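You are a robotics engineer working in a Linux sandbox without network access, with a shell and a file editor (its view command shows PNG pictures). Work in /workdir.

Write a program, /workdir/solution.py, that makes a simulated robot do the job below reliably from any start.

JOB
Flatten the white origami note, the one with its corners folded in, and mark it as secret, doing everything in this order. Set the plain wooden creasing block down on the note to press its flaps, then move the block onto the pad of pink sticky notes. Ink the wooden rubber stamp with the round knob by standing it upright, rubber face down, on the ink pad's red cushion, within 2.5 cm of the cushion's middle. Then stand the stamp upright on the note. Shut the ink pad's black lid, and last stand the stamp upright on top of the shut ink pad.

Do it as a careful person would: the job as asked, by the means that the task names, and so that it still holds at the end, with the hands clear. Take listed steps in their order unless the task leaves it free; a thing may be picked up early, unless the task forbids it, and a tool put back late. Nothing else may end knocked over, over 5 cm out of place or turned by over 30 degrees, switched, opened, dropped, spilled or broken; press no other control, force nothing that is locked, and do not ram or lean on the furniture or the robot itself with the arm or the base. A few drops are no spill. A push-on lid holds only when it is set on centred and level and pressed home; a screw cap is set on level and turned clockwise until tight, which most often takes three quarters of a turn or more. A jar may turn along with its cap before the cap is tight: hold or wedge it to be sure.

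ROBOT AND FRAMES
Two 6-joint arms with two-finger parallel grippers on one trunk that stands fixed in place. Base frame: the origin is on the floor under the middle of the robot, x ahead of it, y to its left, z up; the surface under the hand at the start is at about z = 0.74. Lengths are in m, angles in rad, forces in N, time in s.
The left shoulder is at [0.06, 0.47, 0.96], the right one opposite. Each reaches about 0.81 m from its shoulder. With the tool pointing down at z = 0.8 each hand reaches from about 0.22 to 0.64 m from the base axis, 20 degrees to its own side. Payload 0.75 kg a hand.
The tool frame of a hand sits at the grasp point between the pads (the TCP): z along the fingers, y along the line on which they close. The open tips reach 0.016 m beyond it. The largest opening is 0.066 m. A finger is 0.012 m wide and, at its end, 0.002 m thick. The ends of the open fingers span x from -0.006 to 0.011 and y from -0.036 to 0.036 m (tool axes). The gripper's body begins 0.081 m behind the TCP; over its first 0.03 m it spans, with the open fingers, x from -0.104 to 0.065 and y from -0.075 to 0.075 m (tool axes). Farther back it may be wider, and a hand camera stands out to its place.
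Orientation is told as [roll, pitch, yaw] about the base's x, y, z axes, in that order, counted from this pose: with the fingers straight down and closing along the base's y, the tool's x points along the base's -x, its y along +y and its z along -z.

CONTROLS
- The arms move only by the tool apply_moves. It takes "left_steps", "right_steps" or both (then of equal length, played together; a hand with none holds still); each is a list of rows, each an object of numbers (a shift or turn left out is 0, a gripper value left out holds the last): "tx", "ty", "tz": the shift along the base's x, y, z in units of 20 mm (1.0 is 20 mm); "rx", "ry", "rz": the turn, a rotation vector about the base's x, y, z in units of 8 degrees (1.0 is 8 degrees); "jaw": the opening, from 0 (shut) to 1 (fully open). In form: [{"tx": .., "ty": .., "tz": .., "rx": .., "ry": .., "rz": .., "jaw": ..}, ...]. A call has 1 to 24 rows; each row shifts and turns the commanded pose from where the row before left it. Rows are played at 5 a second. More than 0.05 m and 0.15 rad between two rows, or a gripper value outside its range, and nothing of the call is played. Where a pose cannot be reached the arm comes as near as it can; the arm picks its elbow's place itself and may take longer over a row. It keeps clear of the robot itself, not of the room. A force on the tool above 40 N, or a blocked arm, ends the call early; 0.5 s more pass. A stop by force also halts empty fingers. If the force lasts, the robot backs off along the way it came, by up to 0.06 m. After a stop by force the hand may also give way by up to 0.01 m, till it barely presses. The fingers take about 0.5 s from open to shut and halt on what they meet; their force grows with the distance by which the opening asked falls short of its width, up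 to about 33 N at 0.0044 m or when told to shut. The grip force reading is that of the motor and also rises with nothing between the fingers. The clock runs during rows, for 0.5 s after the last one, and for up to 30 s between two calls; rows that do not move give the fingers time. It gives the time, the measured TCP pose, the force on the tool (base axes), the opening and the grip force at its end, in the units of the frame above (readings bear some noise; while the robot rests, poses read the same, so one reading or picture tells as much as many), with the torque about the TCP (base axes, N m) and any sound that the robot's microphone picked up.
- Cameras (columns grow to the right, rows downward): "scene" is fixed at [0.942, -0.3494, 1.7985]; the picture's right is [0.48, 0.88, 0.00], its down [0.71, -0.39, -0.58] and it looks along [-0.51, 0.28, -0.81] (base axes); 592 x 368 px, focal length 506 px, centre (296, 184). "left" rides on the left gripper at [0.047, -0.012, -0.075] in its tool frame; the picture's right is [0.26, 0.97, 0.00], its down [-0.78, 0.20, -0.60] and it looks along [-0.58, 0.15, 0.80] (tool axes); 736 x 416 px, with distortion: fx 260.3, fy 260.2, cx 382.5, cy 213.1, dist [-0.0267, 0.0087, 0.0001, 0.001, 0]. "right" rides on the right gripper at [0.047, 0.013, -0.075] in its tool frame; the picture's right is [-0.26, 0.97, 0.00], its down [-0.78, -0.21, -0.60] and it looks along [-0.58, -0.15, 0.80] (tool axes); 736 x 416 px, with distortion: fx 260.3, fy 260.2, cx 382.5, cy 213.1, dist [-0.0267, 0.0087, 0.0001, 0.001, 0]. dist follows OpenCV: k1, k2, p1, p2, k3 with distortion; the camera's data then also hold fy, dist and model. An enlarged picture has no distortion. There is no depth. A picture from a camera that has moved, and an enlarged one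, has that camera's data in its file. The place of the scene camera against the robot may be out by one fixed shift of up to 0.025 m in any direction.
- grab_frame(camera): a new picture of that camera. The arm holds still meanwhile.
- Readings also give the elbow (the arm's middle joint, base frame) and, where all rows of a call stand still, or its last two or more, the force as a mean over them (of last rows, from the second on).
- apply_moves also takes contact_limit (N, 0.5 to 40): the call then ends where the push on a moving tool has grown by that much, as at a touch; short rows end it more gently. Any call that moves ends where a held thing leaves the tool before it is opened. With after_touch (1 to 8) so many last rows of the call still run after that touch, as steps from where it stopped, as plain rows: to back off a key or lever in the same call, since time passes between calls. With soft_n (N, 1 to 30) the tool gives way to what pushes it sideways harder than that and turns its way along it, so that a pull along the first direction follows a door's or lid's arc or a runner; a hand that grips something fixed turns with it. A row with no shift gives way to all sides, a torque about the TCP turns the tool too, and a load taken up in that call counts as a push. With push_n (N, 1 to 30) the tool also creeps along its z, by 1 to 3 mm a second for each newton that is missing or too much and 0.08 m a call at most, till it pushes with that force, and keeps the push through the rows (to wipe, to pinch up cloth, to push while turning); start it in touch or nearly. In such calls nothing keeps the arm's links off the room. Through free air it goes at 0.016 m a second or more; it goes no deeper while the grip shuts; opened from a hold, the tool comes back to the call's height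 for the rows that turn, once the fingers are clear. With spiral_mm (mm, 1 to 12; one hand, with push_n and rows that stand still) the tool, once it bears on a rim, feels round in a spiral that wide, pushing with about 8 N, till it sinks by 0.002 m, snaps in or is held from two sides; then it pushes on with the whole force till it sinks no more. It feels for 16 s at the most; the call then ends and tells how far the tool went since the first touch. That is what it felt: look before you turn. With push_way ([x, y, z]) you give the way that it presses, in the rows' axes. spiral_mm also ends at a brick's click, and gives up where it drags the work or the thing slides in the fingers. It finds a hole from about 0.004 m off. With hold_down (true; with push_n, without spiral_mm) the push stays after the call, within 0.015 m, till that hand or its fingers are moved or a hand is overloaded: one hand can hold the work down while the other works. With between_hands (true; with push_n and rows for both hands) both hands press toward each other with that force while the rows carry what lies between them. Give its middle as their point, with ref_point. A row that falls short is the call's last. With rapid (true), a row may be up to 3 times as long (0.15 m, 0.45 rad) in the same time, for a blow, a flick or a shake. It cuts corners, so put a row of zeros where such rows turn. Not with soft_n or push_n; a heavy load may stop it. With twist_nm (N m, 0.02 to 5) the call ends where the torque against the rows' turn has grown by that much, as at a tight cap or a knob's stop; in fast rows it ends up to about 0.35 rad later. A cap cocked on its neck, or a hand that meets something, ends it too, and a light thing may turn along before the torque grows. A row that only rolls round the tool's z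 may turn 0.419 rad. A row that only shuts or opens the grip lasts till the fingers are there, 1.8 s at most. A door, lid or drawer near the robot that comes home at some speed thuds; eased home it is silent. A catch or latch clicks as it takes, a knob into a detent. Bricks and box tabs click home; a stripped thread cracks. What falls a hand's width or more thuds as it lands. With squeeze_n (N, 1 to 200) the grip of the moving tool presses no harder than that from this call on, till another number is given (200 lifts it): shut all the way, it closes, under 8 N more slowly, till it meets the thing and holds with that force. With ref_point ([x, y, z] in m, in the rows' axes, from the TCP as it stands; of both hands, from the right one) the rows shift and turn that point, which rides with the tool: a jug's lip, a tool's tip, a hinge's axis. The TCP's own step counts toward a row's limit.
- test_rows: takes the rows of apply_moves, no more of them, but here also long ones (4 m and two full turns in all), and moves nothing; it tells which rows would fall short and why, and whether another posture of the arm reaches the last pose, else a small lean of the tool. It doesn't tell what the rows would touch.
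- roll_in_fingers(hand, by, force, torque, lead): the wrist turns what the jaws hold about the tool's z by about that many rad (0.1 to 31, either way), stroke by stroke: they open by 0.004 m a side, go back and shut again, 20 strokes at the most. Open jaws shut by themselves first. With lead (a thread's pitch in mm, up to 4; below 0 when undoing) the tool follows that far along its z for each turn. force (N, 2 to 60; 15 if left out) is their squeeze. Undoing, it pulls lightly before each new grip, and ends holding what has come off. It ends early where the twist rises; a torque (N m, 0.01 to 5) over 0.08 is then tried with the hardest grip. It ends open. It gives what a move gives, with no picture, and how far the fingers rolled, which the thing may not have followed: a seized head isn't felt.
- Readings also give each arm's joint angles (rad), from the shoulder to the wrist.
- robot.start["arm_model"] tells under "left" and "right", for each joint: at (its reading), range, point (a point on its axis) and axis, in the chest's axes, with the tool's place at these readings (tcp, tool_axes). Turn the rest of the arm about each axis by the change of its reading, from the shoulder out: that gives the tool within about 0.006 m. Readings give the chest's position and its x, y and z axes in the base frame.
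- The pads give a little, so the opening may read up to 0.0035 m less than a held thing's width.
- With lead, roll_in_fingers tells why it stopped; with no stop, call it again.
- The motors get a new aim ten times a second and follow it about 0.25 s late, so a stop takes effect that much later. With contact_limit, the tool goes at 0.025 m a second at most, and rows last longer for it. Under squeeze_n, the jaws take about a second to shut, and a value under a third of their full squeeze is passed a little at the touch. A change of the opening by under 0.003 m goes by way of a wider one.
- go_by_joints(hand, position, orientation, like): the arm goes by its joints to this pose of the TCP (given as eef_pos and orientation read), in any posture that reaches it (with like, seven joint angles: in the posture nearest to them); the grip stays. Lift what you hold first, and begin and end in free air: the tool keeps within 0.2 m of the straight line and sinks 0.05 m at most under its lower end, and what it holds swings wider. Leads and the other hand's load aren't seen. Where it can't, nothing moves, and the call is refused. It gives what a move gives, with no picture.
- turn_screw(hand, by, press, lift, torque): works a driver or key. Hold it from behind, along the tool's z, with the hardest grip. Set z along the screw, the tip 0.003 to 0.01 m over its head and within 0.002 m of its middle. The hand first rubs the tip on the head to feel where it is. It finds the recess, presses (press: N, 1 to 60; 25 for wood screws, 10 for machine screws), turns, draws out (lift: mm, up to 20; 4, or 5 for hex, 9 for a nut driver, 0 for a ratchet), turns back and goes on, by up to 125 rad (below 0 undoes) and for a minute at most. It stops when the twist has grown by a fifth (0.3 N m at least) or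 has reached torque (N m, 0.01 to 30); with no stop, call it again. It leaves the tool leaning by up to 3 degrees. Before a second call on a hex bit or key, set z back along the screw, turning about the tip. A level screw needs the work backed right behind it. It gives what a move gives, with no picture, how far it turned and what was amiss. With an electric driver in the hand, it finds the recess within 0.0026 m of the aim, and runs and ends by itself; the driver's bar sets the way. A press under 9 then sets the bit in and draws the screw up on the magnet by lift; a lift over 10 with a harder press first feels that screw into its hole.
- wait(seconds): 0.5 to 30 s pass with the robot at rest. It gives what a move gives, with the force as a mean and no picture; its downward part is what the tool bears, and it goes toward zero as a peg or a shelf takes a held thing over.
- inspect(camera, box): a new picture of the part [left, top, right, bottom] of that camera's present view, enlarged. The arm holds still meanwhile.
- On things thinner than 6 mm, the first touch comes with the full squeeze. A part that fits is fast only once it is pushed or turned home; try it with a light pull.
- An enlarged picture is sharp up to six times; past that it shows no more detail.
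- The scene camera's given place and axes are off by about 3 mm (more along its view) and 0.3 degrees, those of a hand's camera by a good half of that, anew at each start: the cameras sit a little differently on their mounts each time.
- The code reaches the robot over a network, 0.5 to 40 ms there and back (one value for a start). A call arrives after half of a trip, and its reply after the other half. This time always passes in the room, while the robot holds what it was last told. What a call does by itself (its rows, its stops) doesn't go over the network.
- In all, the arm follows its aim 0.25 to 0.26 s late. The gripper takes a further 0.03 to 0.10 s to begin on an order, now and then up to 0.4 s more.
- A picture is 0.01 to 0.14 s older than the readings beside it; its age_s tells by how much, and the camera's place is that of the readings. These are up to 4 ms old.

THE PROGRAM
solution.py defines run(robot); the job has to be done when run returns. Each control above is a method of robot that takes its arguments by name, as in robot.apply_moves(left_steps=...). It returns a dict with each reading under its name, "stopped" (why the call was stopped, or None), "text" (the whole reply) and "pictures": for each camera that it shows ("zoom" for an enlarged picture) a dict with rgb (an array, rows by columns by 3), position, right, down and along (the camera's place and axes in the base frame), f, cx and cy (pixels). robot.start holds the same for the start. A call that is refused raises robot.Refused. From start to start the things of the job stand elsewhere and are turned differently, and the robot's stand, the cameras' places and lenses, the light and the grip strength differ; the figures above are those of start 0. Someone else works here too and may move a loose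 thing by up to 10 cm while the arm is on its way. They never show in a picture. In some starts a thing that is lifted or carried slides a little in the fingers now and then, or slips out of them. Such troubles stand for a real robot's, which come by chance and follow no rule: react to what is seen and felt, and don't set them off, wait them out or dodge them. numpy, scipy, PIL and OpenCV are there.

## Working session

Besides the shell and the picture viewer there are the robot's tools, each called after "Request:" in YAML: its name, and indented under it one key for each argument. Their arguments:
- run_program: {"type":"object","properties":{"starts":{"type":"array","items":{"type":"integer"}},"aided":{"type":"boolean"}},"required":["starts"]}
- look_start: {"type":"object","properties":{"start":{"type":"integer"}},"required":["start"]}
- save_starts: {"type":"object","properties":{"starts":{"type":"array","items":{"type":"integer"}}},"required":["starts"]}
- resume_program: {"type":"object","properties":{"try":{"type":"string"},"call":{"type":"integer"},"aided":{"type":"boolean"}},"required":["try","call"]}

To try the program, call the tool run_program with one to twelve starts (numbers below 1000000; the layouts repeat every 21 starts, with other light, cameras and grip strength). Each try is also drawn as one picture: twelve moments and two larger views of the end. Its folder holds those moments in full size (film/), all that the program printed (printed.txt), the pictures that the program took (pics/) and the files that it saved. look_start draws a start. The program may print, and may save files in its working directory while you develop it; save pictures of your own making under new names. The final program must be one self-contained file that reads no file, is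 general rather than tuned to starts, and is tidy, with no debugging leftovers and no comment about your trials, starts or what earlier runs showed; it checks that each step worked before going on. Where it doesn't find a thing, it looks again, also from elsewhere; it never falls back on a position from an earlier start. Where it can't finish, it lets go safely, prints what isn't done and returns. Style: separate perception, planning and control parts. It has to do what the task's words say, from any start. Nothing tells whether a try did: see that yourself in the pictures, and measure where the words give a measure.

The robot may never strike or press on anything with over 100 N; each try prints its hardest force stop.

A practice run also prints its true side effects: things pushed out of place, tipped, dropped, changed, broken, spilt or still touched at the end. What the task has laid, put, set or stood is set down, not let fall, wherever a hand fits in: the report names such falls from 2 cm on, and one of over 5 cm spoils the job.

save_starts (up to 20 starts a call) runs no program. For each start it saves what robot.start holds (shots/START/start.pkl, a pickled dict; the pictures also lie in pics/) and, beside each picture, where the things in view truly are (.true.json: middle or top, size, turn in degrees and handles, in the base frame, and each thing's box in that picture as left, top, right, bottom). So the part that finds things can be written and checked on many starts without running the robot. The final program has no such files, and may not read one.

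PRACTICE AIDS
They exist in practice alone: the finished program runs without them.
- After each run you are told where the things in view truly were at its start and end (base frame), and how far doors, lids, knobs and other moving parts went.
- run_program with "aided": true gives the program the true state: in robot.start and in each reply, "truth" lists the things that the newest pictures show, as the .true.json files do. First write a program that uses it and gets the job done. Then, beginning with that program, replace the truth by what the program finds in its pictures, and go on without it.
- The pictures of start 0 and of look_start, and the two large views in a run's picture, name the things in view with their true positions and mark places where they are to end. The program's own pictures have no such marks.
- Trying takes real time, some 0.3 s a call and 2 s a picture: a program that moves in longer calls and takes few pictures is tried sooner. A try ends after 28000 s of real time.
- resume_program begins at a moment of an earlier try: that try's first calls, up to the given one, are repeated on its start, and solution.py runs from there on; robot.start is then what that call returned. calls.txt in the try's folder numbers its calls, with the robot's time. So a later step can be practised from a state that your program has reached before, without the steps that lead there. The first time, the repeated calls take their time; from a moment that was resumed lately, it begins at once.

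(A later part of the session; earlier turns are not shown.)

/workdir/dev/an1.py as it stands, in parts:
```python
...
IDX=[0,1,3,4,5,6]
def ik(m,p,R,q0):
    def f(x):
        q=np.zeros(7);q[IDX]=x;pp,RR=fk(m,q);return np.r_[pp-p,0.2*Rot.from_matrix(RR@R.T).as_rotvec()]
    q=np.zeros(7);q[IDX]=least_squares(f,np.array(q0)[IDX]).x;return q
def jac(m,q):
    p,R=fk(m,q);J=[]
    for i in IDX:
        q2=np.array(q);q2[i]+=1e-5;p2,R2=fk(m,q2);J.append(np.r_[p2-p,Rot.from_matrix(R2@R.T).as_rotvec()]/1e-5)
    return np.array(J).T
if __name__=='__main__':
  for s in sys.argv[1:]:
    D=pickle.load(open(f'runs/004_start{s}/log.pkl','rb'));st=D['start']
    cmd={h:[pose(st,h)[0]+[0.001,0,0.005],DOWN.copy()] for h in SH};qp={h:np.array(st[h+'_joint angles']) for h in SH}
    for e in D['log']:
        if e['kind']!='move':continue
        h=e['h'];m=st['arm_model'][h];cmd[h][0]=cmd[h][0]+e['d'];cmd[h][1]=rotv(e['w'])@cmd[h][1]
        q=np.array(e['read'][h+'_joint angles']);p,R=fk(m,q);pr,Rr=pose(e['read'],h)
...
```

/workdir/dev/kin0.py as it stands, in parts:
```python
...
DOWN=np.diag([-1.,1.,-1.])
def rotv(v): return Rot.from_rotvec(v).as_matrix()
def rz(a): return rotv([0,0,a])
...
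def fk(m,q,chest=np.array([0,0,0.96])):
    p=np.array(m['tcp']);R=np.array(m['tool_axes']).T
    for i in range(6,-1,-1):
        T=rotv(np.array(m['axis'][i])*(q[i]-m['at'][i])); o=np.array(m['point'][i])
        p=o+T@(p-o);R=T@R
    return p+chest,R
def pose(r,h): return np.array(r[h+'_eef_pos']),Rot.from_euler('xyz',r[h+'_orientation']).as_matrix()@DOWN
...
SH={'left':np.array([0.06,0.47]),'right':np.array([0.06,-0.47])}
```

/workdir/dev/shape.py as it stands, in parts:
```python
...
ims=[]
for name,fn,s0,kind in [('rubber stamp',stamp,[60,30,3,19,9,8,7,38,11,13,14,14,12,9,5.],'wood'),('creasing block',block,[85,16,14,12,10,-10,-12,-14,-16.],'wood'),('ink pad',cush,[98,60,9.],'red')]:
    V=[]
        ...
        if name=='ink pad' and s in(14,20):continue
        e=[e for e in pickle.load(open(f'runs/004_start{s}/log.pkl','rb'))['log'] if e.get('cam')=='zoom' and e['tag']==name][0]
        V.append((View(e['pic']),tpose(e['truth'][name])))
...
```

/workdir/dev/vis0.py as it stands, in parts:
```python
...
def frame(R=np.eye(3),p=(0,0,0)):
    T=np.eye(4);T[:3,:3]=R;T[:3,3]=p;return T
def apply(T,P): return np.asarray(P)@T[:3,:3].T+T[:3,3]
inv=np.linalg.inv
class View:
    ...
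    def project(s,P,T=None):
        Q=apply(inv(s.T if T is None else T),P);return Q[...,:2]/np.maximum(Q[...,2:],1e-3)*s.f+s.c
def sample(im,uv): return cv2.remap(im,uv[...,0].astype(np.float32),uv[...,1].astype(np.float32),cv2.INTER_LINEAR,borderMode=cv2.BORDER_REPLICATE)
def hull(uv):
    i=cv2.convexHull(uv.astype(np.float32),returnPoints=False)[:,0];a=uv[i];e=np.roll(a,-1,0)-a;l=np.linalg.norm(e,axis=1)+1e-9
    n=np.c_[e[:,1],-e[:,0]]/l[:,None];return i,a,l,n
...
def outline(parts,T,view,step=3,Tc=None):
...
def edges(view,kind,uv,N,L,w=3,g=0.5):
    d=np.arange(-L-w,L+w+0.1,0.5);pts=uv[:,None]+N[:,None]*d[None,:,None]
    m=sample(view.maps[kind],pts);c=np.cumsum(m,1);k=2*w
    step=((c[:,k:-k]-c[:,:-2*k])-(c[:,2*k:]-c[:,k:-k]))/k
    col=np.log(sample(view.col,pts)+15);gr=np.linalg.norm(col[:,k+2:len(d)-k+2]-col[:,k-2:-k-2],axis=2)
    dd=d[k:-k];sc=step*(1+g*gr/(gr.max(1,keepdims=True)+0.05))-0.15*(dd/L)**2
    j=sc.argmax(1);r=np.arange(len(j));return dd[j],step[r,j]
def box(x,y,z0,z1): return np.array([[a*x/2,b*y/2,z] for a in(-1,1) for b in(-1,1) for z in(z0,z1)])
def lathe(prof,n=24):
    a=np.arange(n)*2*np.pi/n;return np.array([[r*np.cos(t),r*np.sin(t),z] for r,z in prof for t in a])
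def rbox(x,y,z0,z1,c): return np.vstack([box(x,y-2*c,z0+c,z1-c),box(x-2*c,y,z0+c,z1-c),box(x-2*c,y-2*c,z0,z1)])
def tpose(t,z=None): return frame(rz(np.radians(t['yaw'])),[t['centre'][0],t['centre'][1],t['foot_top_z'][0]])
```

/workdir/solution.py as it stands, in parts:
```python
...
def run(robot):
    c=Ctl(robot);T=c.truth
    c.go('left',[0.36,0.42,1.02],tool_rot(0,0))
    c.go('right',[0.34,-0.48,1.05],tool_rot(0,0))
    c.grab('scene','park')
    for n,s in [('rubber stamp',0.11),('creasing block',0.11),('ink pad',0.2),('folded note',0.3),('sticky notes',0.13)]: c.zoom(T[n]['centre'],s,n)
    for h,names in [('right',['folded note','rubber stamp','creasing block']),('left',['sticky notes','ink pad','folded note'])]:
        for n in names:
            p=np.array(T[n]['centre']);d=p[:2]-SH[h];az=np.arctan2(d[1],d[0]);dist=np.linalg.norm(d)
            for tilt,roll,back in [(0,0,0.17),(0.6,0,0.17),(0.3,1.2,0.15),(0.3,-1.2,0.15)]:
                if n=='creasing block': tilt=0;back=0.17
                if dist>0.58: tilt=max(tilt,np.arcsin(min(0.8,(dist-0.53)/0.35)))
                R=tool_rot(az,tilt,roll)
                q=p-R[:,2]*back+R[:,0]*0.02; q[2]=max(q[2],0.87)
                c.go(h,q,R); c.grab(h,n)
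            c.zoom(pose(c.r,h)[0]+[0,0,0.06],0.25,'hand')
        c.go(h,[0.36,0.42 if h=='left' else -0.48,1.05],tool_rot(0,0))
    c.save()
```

View /workdir/dev/v/m1.png

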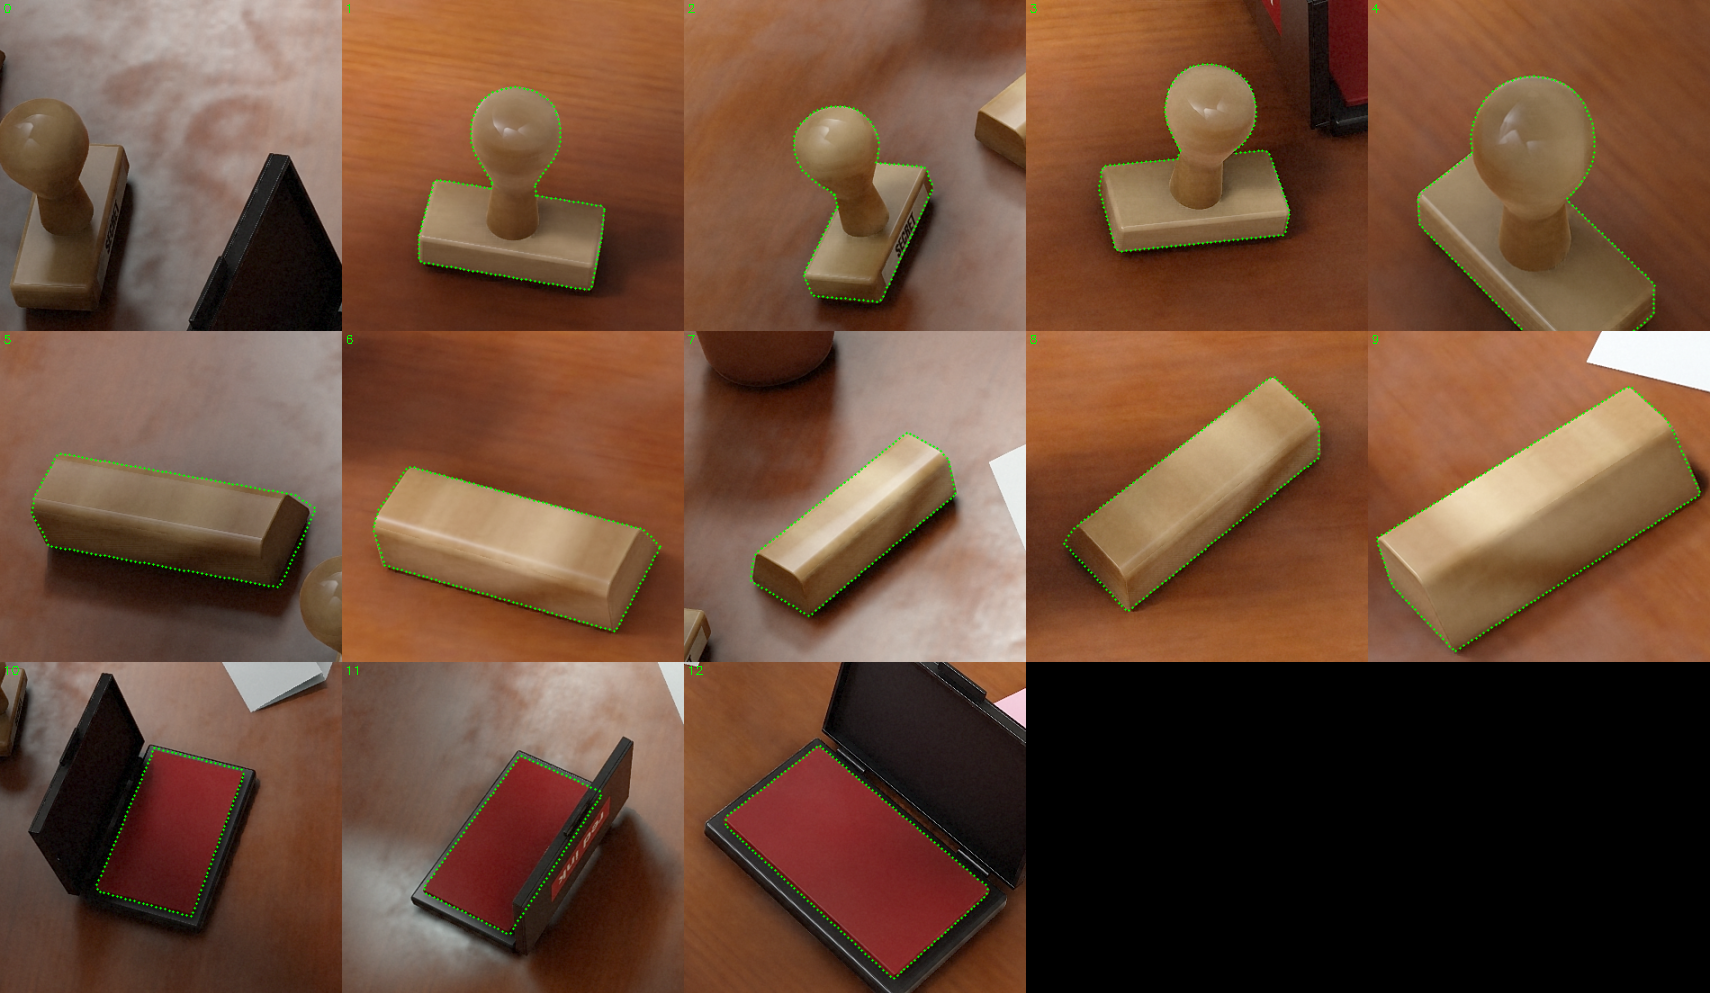

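```bash
cd /workdir; cat > dev/herr.py <<'E'
import sys; sys.path.insert(0,'dev')
from vis0 import *; from mont import mont
from scipy.optimize import least_squares
import json
np.set_printoptions(precision=1,suppress=True,linewidth=220)
STAMP=[rbox(.06,.0285,.0025,.0165,.0012),lathe([(.009,.0165),(.007,.035)]),lathe([(.007,.035),(.011,.045),(.0133,.05),(.0148,.055),(.0149,.06),(.0133,.065),(.0095,.07),(.005,.0728),(.001,.074)])]
BLOCK=[np.array([[a*.0425,y,z] for a in(-1,1) for y,z in [(-.017,0),(.017,0),(.017,.021),(.014,.024),(-.0055,.024),(-.008,.0215)]])]
NOTE=[np.array([[a*x,y,z] for a in(-1,1) for x,y,z in [(.1397,-.054,.001),(.1397,0,0),(.1397,-.001,.011),(.0317,.108,.001),(.034,.002,.02)]])]
def note_pose(t):
    oc=np.array(t['own_corners']);x=oc[2]-oc[3];yaw=np.arctan2(x[1],x[0]);m=(oc[2]+oc[3])/2
    if (np.array(t['centre'])-m)@rz(yaw)[:,1]<0: yaw+=np.pi
    return frame(rz(yaw),np.r_[m[:2],0.74]+0.001*rz(yaw)[:,1])
def items(T):
    o=[(STAMP,tpose(T['rubber stamp']),'wood'),(BLOCK,tpose(T['creasing block']),'wood'),([box(.076,.076,0,.01)],tpose(T['sticky notes']),'pink'),([box(.097,.058,.009,.013)],tpose(T['ink pad']),'red'),(NOTE,note_pose(T['folded note']),'white')]
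    if 'letter sheet' in T: o.append(([np.array(T['letter sheet']['corners'])],np.eye(4),'white'))
    return o
def finger_mask(D,h):
    ims=[View(e['pic']).col.max(2) for e in D['log'] if e.get('cam')==h]
    return cv2.dilate((np.percentile(ims,70,axis=0)<42).astype(np.uint8),np.ones((9,9))).astype(np.float32)
def solve(v,Tt,its,mask):
    Tof=lambda x:Tt@frame(rotv(x[3:]),x[:3])@inv(Tt)@v.T
    O=[(apply(T,P),N,k) for parts,T,k in its if apply(inv(v.T),apply(T,np.vstack(parts)))[:,2].min()>0.02 for P,N in [outline(parts,T,v,3)]]
    best=None
    for a in np.radians(np.arange(-7,7.1,0.7)):
      for b in np.radians(np.arange(-7,7.1,0.7)):
       for c in np.radians([-4,-2,0,2,4]):
        x=np.r_[0,0,0,a,b,c];sc=0
        for P,N,k in O:
            uv=v.project(P,Tof(x))[None];ok=(sample(mask,uv)<.5)&(uv[...,0]>5)&(uv[...,0]<730)&(uv[...,1]>5)&(uv[...,1]<410)
            sc+=((sample(v.maps[k],uv-4*N)-sample(v.maps[k],uv+4*N))*ok).sum()
        if best is None or sc>best[0]: best=(sc,x)
    x=best[1]
    for L in [14,10,8,6,4,3,2,2]:
        A=[]
        for parts,T,k in its:
            if apply(inv(v.T),apply(T,np.vstack(parts)))[:,2].min()<0.02: continue
            P,N=outline(parts,T,v,3,Tof(x));P=apply(T,P);uv=v.project(P,Tof(x))
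            if not len(P): continue
            ok=(sample(mask,uv[None])[0]<.5)&(uv[:,0]>8)&(uv[:,0]<728)&(uv[:,1]>8)&(uv[:,1]<408)
            d,w=edges(v,k,uv,N,L,2,1.5);ok&=w>.3;A.append(np.c_[P,N,uv+N*d[:,None]][ok])
        A=np.vstack(A)
        o=least_squares(lambda x:np.r_[((v.project(A[:,:3],Tof(x))-A[:,5:])*A[:,3:5]).sum(1),x[:3]/.02,x[3:]/.1],x,loss='cauchy',f_scale=L/4);x=o.x
    return x,A,Tof(x),np.median(abs(o.fun)),np.sqrt(np.diag(inv(o.jac.T@o.jac)))
if __name__=='__main__':
    out=[];ims=[]
    for s in sys.argv[1:]:
        D=pickle.load(open(f'runs/004_start{s}/log.pkl','rb'));M={h:finger_mask(D,h) for h in('left','right')}
        for e in D['log']:
            h=e.get('cam')
            if h not in M: continue
            v=View(e['pic']);p,R=pose(e['read'],h);Tt=frame(R,p)
            x,A,Tc,med,sd=solve(v,Tt,items(e['truth']),M[h])
            q=e['read'][h+'_joint angles'];az=q[0]*(1 if h=='right' else -1);B=rz(az).T@R
            print(s,h[0],e['tag'][:6],np.array(q)[[1,3,4,5,6]],'arm-plane mm',B@x[:3]*1e3,'deg',np.degrees(B@x[3:]),len(A),round(med,2),'sd',round(sd[:3].max()*1e3,1),round(np.degrees(sd[3:].max()),1))
            out.append((s,h,q,x,sd,Tt,D['start']['arm_model'][h],med))
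    pickle.dump(out,open('dev/herr.pkl','wb'))
E
time python3 dev/herr.py 20 14 5 15 > dev/herr.txt; head -48 dev/herr.txt
```

```text
20 r folded [0.4 1.6 0.  1.2 0. ] arm-plane mm [-3.8 -5.1  1.9] deg [ 1.9  1.6 -0.3] 341 0.04 sd 0.5 0.1
20 r folded [-0.   2.4 -0.   0.2  0. ] arm-plane mm [-3.4 -9.8 -0.4] deg [ 0.8  1.8 -1.2] 307 0.09 sd 0.5 0.1
20 r folded [ 0.2  2.  -0.1  0.7  1.3] arm-plane mm [-5.  -6.5 -0.1] deg [ 1.1  1.4 -0.3] 264 0.2 sd 0.8 0.2
20 r folded [ 0.2  2.   0.   0.7 -1.3] arm-plane mm [-3.8 -6.7  0.5] deg [ 1.5  1.1 -0.5] 256 0.18 sd 0.5 0.1
20 r rubber [ 0.6  1.2 -0.   1.1 -0. ] arm-plane mm [-13.1   4.1   9.3] deg [-0.6  0.1 -0.4] 128 0.45 sd 2.3 0.7
20 r rubber [0.4 1.8 0.  0.4 0. ] arm-plane mm [ 17.4 -12.    9.6] deg [ 3.3  9.7 -0.5] 107 0.57 sd 2.5 0.9
20 r rubber [ 0.6  1.1 -0.1  1.1  1.3] arm-plane mm [-4.3 -1.8  0.1] deg [0.8 1.3 0.5] 161 0.49 sd 1.1 0.3
20 r rubber [ 0.7  1.1  0.   1.1 -1.2] arm-plane mm [-2.4 -6.3  1. ] deg [1.7 1.5 0.3] 216 0.47 sd 0.8 0.2
20 r creasi [ 0.4  1.6 -0.   1.2  0. ] arm-plane mm [-10.   -0.7   2.9] deg [ 1.5 -1.2 -0.1] 164 0.07 sd 1.3 0.4
20 r creasi [0.3 1.6 0.  1.2 0. ] arm-plane mm [-16.8   3.5   3.7] deg [-0.  -2.8 -0.2] 176 0.03 sd 1.0 0.3
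20 r creasi [ 0.3  1.5 -0.   1.3  1.3] arm-plane mm [ 3.2 -2.6  4. ] deg [2.3 3.4 0.2] 80 0.42 sd 8.5 2.5
20 r creasi [ 0.4  1.5  0.   1.3 -1.2] arm-plane mm [-0.8 -3.2  2.8] deg [ 2.   1.7 -0.1] 273 0.49 sd 1.0 0.2
20 l sticky [ 0.3  1.7  0.   1.2 -0. ] arm-plane mm [ 0.5 -2.9 -1.9] deg [-3.1 -2.2  0.7] 235 0.35 sd 0.9 0.2
20 l sticky [-0.1  2.5 -0.1  0.1  0.1] arm-plane mm [ 2.6 -1.3  3. ] deg [-1.8 -1.8  1.4] 269 0.02 sd 0.8 0.2
20 l sticky [ 0.1  2.1  0.1  0.7 -1.3] arm-plane mm [ 1.3 -2.4  2.4] deg [-1.9 -1.8  1.7] 282 0.05 sd 0.7 0.2
20 l sticky [ 0.1  2.1 -0.   0.7  1.3] arm-plane mm [ 0.3 -4.2 -0.4] deg [-1.7 -2.6  0.6] 176 0.06 sd 1.7 0.6
20 l ink pa [ 0.6  1.3  0.   0.7 -0. ] arm-plane mm [ 0.9 -1.3 -3.1] deg [-2.3 -3.7  0.5] 138 0.13 sd 1.2 0.4
20 l ink pa [ 0.6  1.5  0.   0.5 -0. ] arm-plane mm [ 3.  -0.5 -1.6] deg [-2.1 -3.2  0.6] 129 0.47 sd 1.2 0.4
20 l ink pa [ 0.7  1.2  0.1  0.8 -1.3] arm-plane mm [ 0.4 -1.8  1.9] deg [-2.8 -2.5  1.1] 241 0.48 sd 0.6 0.2
20 l ink pa [ 0.7  1.2 -0.   0.8  1.3] arm-plane mm [ 2.  -2.2  3.9] deg [-2.8 -1.9  0.8] 189 0.46 sd 0.8 0.3
20 l folded [ 0.6  1.2  0.   1.  -0. ] arm-plane mm [ 6.9 -5.7  6.2] deg [-2.6 -1.7  1.1] 284 0.24 sd 0.7 0.2
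20 l folded [ 0.4  1.8  0.   0.4 -0. ] arm-plane mm [ 5.9 -3.3  8.6] deg [-2.3 -2.   1.3] 271 0.43 sd 0.7 0.2
20 l folded [ 0.7  1.2  0.1  1.  -1.3] arm-plane mm [ 4.4 -4.9  5.1] deg [-2.8 -2.4  0.3] 185 0.03 sd 2.1 0.6
20 l folded [ 0.7  1.1 -0.   1.   1.2] arm-plane mm [ 4.4 -6.9  4.5] deg [-2.3 -2.6  0.6] 309 0.38 sd 0.5 0.2
14 r folded [0.2 1.8 0.  1.1 0. ] arm-plane mm [-3.7 -6.5 -0.5] deg [0.4 2.1 0.5] 484 0.25 sd 0.3 0.1
14 r folded [-0.1  2.6 -0.   0.1  0. ] arm-plane mm [-1.8 -8.1 -3.5] deg [-0.1  2.2  0.1] 357 0.02 sd 0.3 0.1
14 r folded [ 0.1  2.1 -0.1  0.6  1.3] arm-plane mm [-3.5 -7.2 -1.9] deg [-0.1  2.4  0.5] 338 0.42 sd 0.4 0.1
14 r folded [ 0.1  2.1  0.   0.7 -1.3] arm-plane mm [-2.3 -7.  -1.3] deg [0.6 2.2 0.6] 319 0.02 sd 0.4 0.1
14 r rubber [ 0.8  0.7 -0.   1.7 -0. ] arm-plane mm [-2.  -5.5 -0.7] deg [0.6 2.1 0.9] 253 0.36 sd 0.5 0.1
14 r rubber [ 0.2  2.   0.   0.4 -0. ] arm-plane mm [ 0.2 -5.2 -4.6] deg [0.  2.2 0.5] 235 0.45 sd 0.6 0.1
14 r rubber [ 0.4  1.5 -0.1  1.   1.3] arm-plane mm [ -4.6 -10.2   0.4] deg [2.7 1.8 0.8] 83 0.39 sd 2.2 0.7
14 r rubber [ 0.5  1.4  0.   1.  -1.2] arm-plane mm [-1.4 -4.6 -1.2] deg [0.2 2.1 0.4] 310 0.34 sd 0.6 0.1
14 r creasi [ 0.3  1.6 -0.   1.2  0. ] arm-plane mm [-3.9  1.1  1.2] deg [-0.9  1.   0.7] 54 0.05 sd 10.3 3.6
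14 r creasi [ 0.3  1.7 -0.   1.2  0. ] arm-plane mm [-1.2 -0.7  2.1] deg [-0.3  2.1  0.6] 56 0.02 sd 10.8 3.5
14 r creasi [ 0.3  1.6 -0.   1.2  1.3] arm-plane mm [  8.5 -33.9   2.4] deg [10.6  5.5  1. ] 57 0.05 sd 8.1 2.6
14 r creasi [ 0.3  1.6  0.   1.3 -1.2] arm-plane mm [-0.  -2.1  1.5] deg [0.3 2.  0.6] 346 0.49 sd 0.7 0.1
14 l sticky [ 0.3  1.7  0.   1.2 -0. ] arm-plane mm [10.5 -7.4 -7.4] deg [  4.1  -3.8 -11. ] 438 0.36 sd 0.4 0.1
14 l sticky [-0.1  2.6  0.   0.1 -0. ] arm-plane mm [ 10.1 -21.2   3.7] deg [  6.1  -4.  -11.9] 360 0.4 sd 0.5 0.1
14 l sticky [ 0.1  2.1  0.1  0.7 -1.3] arm-plane mm [ 9.3 -9.6 -1.7] deg [  5.   -4.3 -11.3] 352 0.45 sd 0.6 0.2
14 l sticky [ 0.1  2.1 -0.   0.7  1.3] arm-plane mm [  6.8 -12.6  -2.9] deg [  5.7  -3.9 -11.4] 345 0.48 sd 0.7 0.1
14 l ink pa [0.8 0.8 0.  1.5 0. ] arm-plane mm [ 8.3 -7.6 -7.4] deg [ 4.3 -3.7 -9.8] 311 0.16 sd 0.4 0.1
14 l ink pa [ 0.3  2.1 -0.   0.3  0. ] arm-plane mm [  9.4 -19.7   2.9] deg [  7.4  -3.7 -11.1] 274 0.02 sd 0.4 0.2
14 l ink pa [ 0.5  1.5  0.1  0.9 -1.3] arm-plane mm [  8.8 -12.8  -2.9] deg [  6.3  -4.2 -10.7] 376 0.47 sd 0.4 0.1
14 l ink pa [ 0.5  1.5 -0.   0.9  1.2] arm-plane mm [ 7.5 -9.6 -3.5] deg [  6.2  -3.4 -10.9] 297 0.03 sd 0.4 0.1
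14 l folded [ 0.6  1.2  0.   1.1 -0. ] arm-plane mm [ 2.  14.4  3. ] deg [  0.   -5.1 -12.4] 204 0.02 sd 1.2 0.3
14 l folded [ 0.4  1.9 -0.   0.3  0. ] arm-plane mm [ 17.9 -20.4   1.8] deg [  7.3  -3.7 -10.9] 208 0.04 sd 1.1 0.3
14 l folded [ 0.6  1.3  0.1  1.  -1.3] arm-plane mm [ 15.7 -17.8  -4.6] deg [ 6.8 -4.2 -9.8] 189 0.01 sd 1.5 0.4
14 l folded [ 0.6  1.3 -0.   1.   1.2] arm-plane mm [ 15.6 -11.2  -4.3] deg [  6.2  -3.3 -10.5] 331 0.01 sd 0.3 0.1
real	1m53.123s
user	1m52.624s
sys	0m0.729s
```

```bash
cd /workdir; cat > dev/jfit.py <<'E'
import sys; sys.path.insert(0,'dev')
from vis0 import *; from kin0 import fk
from scipy.optimize import least_squares
np.set_printoptions(precision=1,suppress=True,linewidth=220)
O=pickle.load(open('dev/herr.pkl','rb'));IDX=[0,1,3,4,5,6]
for s in ['20','14','5','15']:
  for h in ['right','left']:
    E=[e for e in O if e[0]==s and e[1]==h and e[4][:3].max()<0.00095]
    for extra in [0,1]:
        def res(x):
            r=[]
            for _,_,q,y,sd,Tt,m,_ in E:
                q=np.array(q);p0,R0=fk(m,q);q2=q.copy();q2[IDX]+=x[:6];p,R=fk(m,q2)
                if extra: p=p+R@x[6:9]
                r.append(np.r_[(R0.T@(p-p0)-y[:3])*1e3,np.degrees(Rot.from_matrix(R0.T@R).as_rotvec()-y[3:])*4])
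            return np.array(r)
        o=least_squares(lambda x:np.r_[res(x).ravel(),x[6:]*10],np.zeros(9),loss='cauchy',f_scale=2)
        r=res(o.x);print(s,h,len(E),'offsets deg',np.degrees(o.x[:6]),'tool mm',o.x[6:]*1e3,'med res',np.median(abs(r[:,:3]),0),np.median(abs(r[:,3:]),0)/4)
E
python3 dev/jfit.py
```

```text
20 right 5 offsets deg [-1.6 -0.  -0.4  2.2  1.8 -2.2] tool mm [0. 0. 0.] med res [0.4 0.5 0.3] [0.2 0.2 0.1]
20 right 5 offsets deg [-1.4  0.2 -0.3  2.2  1.6 -2.1] tool mm [-0.5 -1.3 -1.7] med res [0.4 0.7 0.1] [0.2 0.2 0.2]
20 left 8 offsets deg [-0.2 -0.8  1.1  2.9 -2.4 -0.4] tool mm [0. 0. 0.] med res [2.1 1.6 1.1] [0.3 0.2 0.2]
20 left 8 offsets deg [-0.4 -0.9  1.   3.  -2.1 -0.6] tool mm [ 0.7 -1.7  1.4] med res [1.7 1.3 0.8] [0.4 0.2 0.2]
14 right 8 offsets deg [-0.8  0.8 -1.3  0.5  2.6 -1.6] tool mm [0. 0. 0.] med res [1.9 1.5 0.5] [0.2 0.1 0.1]
14 right 8 offsets deg [-0.7  0.7 -1.   0.5  2.5 -1.4] tool mm [-1.1 -2.2 -0.1] med res [1.6 1.  0.5] [0.2 0.1 0.1]
14 left 9 offsets deg [ 2.7  0.3  1.  -4.5 -5.  -6.5] tool mm [0. 0. 0.] med res [2.7 2.  0.3] [0.2 0.1 0.1]
14 left 9 offsets deg [ 2.5 -0.4  1.3 -4.5 -4.6 -6.7] tool mm [-1.6 -0.5  4.3] med res [1.  1.9 0.7] [0.2 0.1 0.1]
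5 right 10 offsets deg [ 0.2  0.1 -0.4 -0.5  1.2 -0.1] tool mm [0. 0. 0.] med res [0.5 0.7 0.6] [0.2 0.1 0.1]
5 right 10 offsets deg [ 0.1  0.5 -0.7 -0.4  1.1 -0.2] tool mm [ 1.9  1.  -1.4] med res [0.4 0.6 0.7] [0.2 0.1 0.1]
5 left 5 offsets deg [-0.5  0.4 -1.1  1.1  0.9 -1.4] tool mm [0. 0. 0.] med res [0.8 1.4 1.7] [0.2 0.2 0. ]
5 left 5 offsets deg [-0.3  0.1 -0.9  1.   1.  -1.1] tool mm [-0.9  2.5  1.7] med res [0.9 0.6 1.5] [0.2 0.2 0. ]
15 right 8 offsets deg [ 1.3 -0.1  0.1 -3.7 -0.4  0.9] tool mm [0. 0. 0.] med res [0.3 0.9 0.9] [0.3 0.2 0.2]
15 right 8 offsets deg [ 1.5 -0.2 -0.1 -3.7 -0.2  1.1] tool mm [ 1.3 -0.6  1.2] med res [0.7 0.6 0.7] [0.3 0.2 0.2]
15 left 11 offsets deg [-0.8  0.  -0.4  1.6  1.2 -1.9] tool mm [0. 0. 0.] med res [0.8 1.1 0.7] [0.2 0.1 0.2]
15 left 11 offsets deg [-0.8 -0.2 -0.2  1.7  1.2 -1.9] tool mm [-1.1 -0.3  0.7] med res [0.8 0.9 0.8] [0.2 0.1 0.2]
```

```bash
cd /workdir; cat > dev/fric.py <<'E'
import sys; sys.path.insert(0,'dev')
from an1 import *
rows=[];K=0
for s in [5,14,15,20]:
    D=pickle.load(open(f'runs/004_start{s}/log.pkl','rb'));st=D['start']
    for h in SH:
        m=st['arm_model'][h];cmd=[pose(st,h)[0]+[0.001,0,0.005],DOWN.copy()]
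        for e in D['log']:
            if e['kind']!='move' or e['h']!=h:continue
            q=np.array(e['read'][h+'_joint angles'])
            qb=ik(m,cmd[0]+0.6*e['d'],rotv(0.6*e['w'])@cmd[1],q)
            cmd=[cmd[0]+e['d'],rotv(e['w'])@cmd[1]];qc=ik(m,*cmd,q)
            if abs(q[5])<0.35: continue
            sg=np.array([-1,1,1,-1,1,-1]) if h=='left' else np.ones(6)
            p,R=fk(m,q);w=p-0.2*R[:,2];rw=np.linalg.norm(w[:2]-SH[h]);re=.0596*np.cos(q[1])+.3*np.sin(q[1]);rt=np.linalg.norm(p[:2]-SH[h])
            rows.append((K,(qc-q)[IDX]*sg,(qc-qb)[IDX]*sg,np.linalg.inv(jac(m,q))[:,:3]*sg[:,None],[0,.3*re+.6*rw+.4*rt,.6*rw+.4*rt-re,0,rt-rw,0]))
        K+=1
def res(x):
    o=[]
    for k,lag,dq,Ji,g in rows:
        g=np.array(g);a,b,c,d=x[:24].reshape(4,6);r=lag+Ji@x[24+3*k:27+3*k]-(a+b*g+(c+d*g)*np.sign(dq)*(1+x[48+k]))
        o.append(r*(abs(dq)>0.015))
    return np.array(o)
o=least_squares(lambda x:np.r_[res(x).ravel(),x[:48]*0.05,x[48:]*.01],np.zeros(56),loss='soft_l1',f_scale=0.002)
print(o.x[:24].reshape(4,6)*1e3,o.x[24:48].reshape(-1,3)*1e3,o.x[48:]);r=res(o.x);print([ (np.round(np.sqrt((r[:,i][r[:,i]!=0]**2).mean())*1e3,1),(r[:,i]!=0).sum()) for i in range(6)])
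E
python3 dev/fric.py
cat > dev/col.py <<'E'
import sys; sys.path.insert(0,'dev')
from herr import *
np.set_printoptions(precision=2)
for s in range(40):
    st=pickle.load(open(f'shots/{s}/start.pkl','rb'));T={}
    for c in ['scene','left','right']:
        for t in json.load(open(f'shots/{s}/pics/000_{c}.true.json'))['things']: T.setdefault(t['name'],t)
    v=View(st['pictures']['scene']);R,G,B=v.col.transpose(2,0,1);hue=(G-B)/(np.maximum(R-B,0)+4);sat=(R-np.minimum(G,B))/(R+8)
    o=[f'{s} desk {np.median(hue[(sat>0.45)&(R>40)&(hue>0.1)&(hue<0.5)]):.2f}']
    for parts,Tt,k in items(T)[:5]:
        m=np.zeros(R.shape,np.uint8)
        for p in parts: cv2.fillConvexPoly(m,hull(v.project(apply(Tt,p)))[1].astype(np.int32),1)
        m=cv2.erode(m,np.ones((5,5)))>0
        o.append(f'{k} {np.median(v.col[m],0).astype(int)} h{np.median(hue[m]):.2f} s{np.median(sat[m]):.2f}')
    if s%2==0: print(' | '.join(o))
    if s>20 and s in (28,29,31,34): print(s,[(n,T[n]['centre'][:2],T[n].get('yaw')) for n in ['creasing block','rubber stamp','sticky notes','ink pad','folded note']])
E
python3 dev/col.py
python3 - <<'E'
import sys; sys.path.insert(0,'/workdir/dev')
from vis0 import *
def ray(s,u,v):
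    V=View(pickle.load(open(f'/workdir/shots/{s}/start.pkl','rb'))['pictures']['scene']);d=V.T[:3,:3]@np.r_[(np.array([u,v])-V.c)/V.f,1];return V.T[:3,3],d/np.linalg.norm(d)
def tri(L):
    A=0;b=0
    for o,d in [ray(*l) for l in L]: M=np.eye(3)-np.outer(d,d);A=A+M;b=b+M@o
    return np.linalg.solve(A,b)
print(tri([(0,24,235),(6,95,822-736),(7,613-592,873-736),(12,187,58),(16,792-592,437-368)]))
E
```

```text
[[  1.03  10.21   4.07   4.57 -13.02   0.51]
 [  0.   -49.92  12.05  -0.   -93.6   -0.  ]
 [  3.98  15.57   2.52   1.13   3.74   1.06]
 [  0.     5.67  20.1   -0.     7.36  -0.  ]] [[ 0.86  2.43 -1.28]
 [-0.12 -1.82 -4.62]
 [-2.57  1.2  -3.73]
 [ 0.01 -0.93 -4.57]
 [-1.07  2.97 -3.1 ]
 [ 0.28 -1.41 -4.21]
 [-0.84  1.53 -0.76]
 [-1.88 -1.43 -4.34]] [-0.05 -0.07  0.09  0.03  0.01 -0.05  0.12 -0.1 ]
[(np.float64(5.9), np.int64(69)), (np.float64(5.3), np.int64(86)), (np.float64(7.7), np.int64(91)), (np.float64(11.8), np.int64(51)), (np.float64(8.6), np.int64(87)), (np.float64(8.2), np.int64(90))]
0 desk 0.30 | wood [101  69  41] h0.49 s0.51 | wood [112  81  45] h0.50 s0.54 | pink [188 137 156] h-0.52 s0.26 | red [52 10 10] h-0.00 s0.70 | white [212 229 234] h-0.77 s-0.07
2 desk 0.29 | wood [163 151 140] h0.45 s0.14 | wood [164 153 138] h0.47 s0.19 | pink [159 115 132] h-0.54 s0.26 | red [75 21 23] h-0.02 s0.65 | white [205 220 225] h-1.22 s-0.07
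4 desk 0.31 | wood [108  87  61] h0.50 s0.41 | wood [176 148 108] h0.55 s0.37 | pink [185 142 154] h-0.34 s0.22 | red [116  18  17] h0.00 s0.79 | white [171 182 180] h0.66 s-0.05
6 desk 0.28 | wood [64 45 26] h0.44 s0.51 | wood [168 134  95] h0.54 s0.41 | pink [113  75  84] h-0.28 s0.31 | red [60 13 13] h-0.01 s0.68 | white [182 196 203] h-1.68 s-0.07
8 desk 0.33 | wood [74 46 21] h0.45 s0.62 | wood [111  79  45] h0.49 s0.55 | pink [184 131 142] h-0.25 s0.27 | red [71 10  9] h0.03 s0.78 | white [226 233 231] h0.46 s-0.02
10 desk 0.32 | wood [104  73  43] h0.47 s0.52 | wood [157 119  75] h0.52 s0.50 | pink [192 140 157] h-0.43 s0.26 | red [64 12 12] h0.01 s0.73 | white [212 224 228] h-0.93 s-0.05
12 desk 0.29 | wood [110  80  58] h0.40 s0.46 | wood [156 124  95] h0.46 s0.39 | pink [118  69  68] h0.02 s0.39 | red [75 21 19] h0.02 s0.67 | white [214 217 217] h0.16 s-0.01
14 desk 0.25 | wood [89 53 29] h0.40 s0.55 | wood [158 115  75] h0.46 s0.50 | pink [165 111 128] h-0.41 s0.31 | red [46  6  5] h0.00 s0.73 | white [199 202 207] h-0.99 s-0.01
16 desk 0.30 | wood [73 50 36] h0.40 s0.46 | wood [135 107  79] h0.48 s0.39 | pink [110  72  76] h-0.12 s0.32 | red [61 12 13] h-0.00 s0.70 | white [183 198 207] h-1.76 s-0.08
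18 desk 0.28 | wood [61 38 20] h0.43 s0.54 | wood [138 106  67] h0.52 s0.48 | pink [116  80  93] h-0.52 s0.29 | red [50  7  7] h-0.01 s0.74 | white [162 174 180] h-1.36 s-0.07
20 desk 0.29 | wood [85 54 27] h0.44 s0.58 | wood [126  92  55] h0.50 s0.54 | pink [158 108 116] h-0.18 s0.30 | red [36  4  4] h0.01 s0.73 | white [183 184 178] h0.64 s0.02
22 desk 0.30 | wood [140 116 101] h0.36 s0.28 | wood [178 132 113] h0.37 s0.31 | pink [210 165 186] h-0.73 s0.21 | red [80 18 19] h-0.02 s0.71 | white [214 221 226] h-1.13 s-0.03
24 desk 0.26 | wood [57 33 17] h0.37 s0.59 | wood [147 111  70] h0.50 s0.49 | pink [88 53 59] h-0.17 s0.36 | red [52  7  7] h-0.00 s0.73 | white [167 176 181] h-1.27 s-0.05
26 desk 0.27 | wood [107  76  53] h0.39 s0.47 | wood [185 158 140] h0.39 s0.24 | pink [199 137 151] h-0.26 s0.30 | red [86 18 17] h0.00 s0.74 | white [195 191 188] h0.30 s0.04
28 desk 0.28 | wood [73 49 26] h0.46 s0.55 | wood [130  87  50] h0.51 s0.53 | pink [40 21 18] h-0.10 s0.26 | red [45  9  9] h0.01 s0.69 | white [217 231 231] h0.01 s-0.05
28 [('creasing block', [0.38, -0.315], 137.0), ('rubber stamp', [0.527, -0.1], -135.0), ('sticky notes', [0.416, 0.134], 121.0), ('ink pad', [0.486, 0.016], 44.0), ('folded note', [0.283, -0.17], None)]
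29 [('creasing block', [0.604, -0.154], -97.0), ('rubber stamp', [0.572, 0.116], -90.0), ('sticky notes', [0.277, -0.009], -178.0), ('ink pad', [0.496, 0.206], 89.0), ('folded note', [0.421, -0.12], None)]
30 desk 0.29 | wood [53 25 11] h0.37 s0.65 | wood [110  74  40] h0.49 s0.57 | pink [158 108 116] h-0.16 s0.30 | red [52  9  8] h0.02 s0.72 | white [182 186 179] h0.95 s0.02
31 [('creasing block', [0.371, -0.31], 120.0), ('rubber stamp', [0.537, -0.18], -135.0), ('sticky notes', [0.381, 0.08], 55.0), ('ink pad', [0.492, -0.051], -7.0), ('folded note', [0.248, -0.135], None)]
32 desk 0.30 | wood [126 101  81] h0.45 s0.38 | wood [90 56 28] h0.43 s0.62 | pink [199 143 156] h-0.26 s0.27 | red [69  8  6] h0.03 s0.81 | white [193 198 197] h0.38 s-0.02
34 desk 0.28 | wood [92 52 28] h0.40 s0.60 | wood [166 129  89] h0.49 s0.45 | pink [131  88 107] h-0.67 s0.31 | red [50  8  8] h-0.01 s0.73 | white [198 211 226] h-2.88 s-0.05
34 [('creasing block', [0.423, -0.361], -112.0), ('rubber stamp', [0.484, -0.224], -135.0), ('sticky notes', [0.266, 0.136], 31.0), ('ink pad', [0.515, 0.011], -46.0), ('folded note', [0.248, -0.135], None)]
36 desk 0.25 | wood [94 59 34] h0.40 s0.41 | wood [179 144 107] h0.51 s0.38 | pink [165 118 141] h-0.81 s0.27 | red [53  9  9] h-0.02 s0.73 | white [177 187 198] h-2.23 s-0.05
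38 desk 0.30 | wood [179 158 141] h0.37 s0.14 | wood [157 126  96] h0.46 s0.38 | pink [220 165 186] h-0.56 s0.24 | red [86 25 25] h-0.00 s0.59 | white [227 236 241] h-1.09 s-0.04
[ 0.16390652 -0.60822002  0.8231099 ]
```

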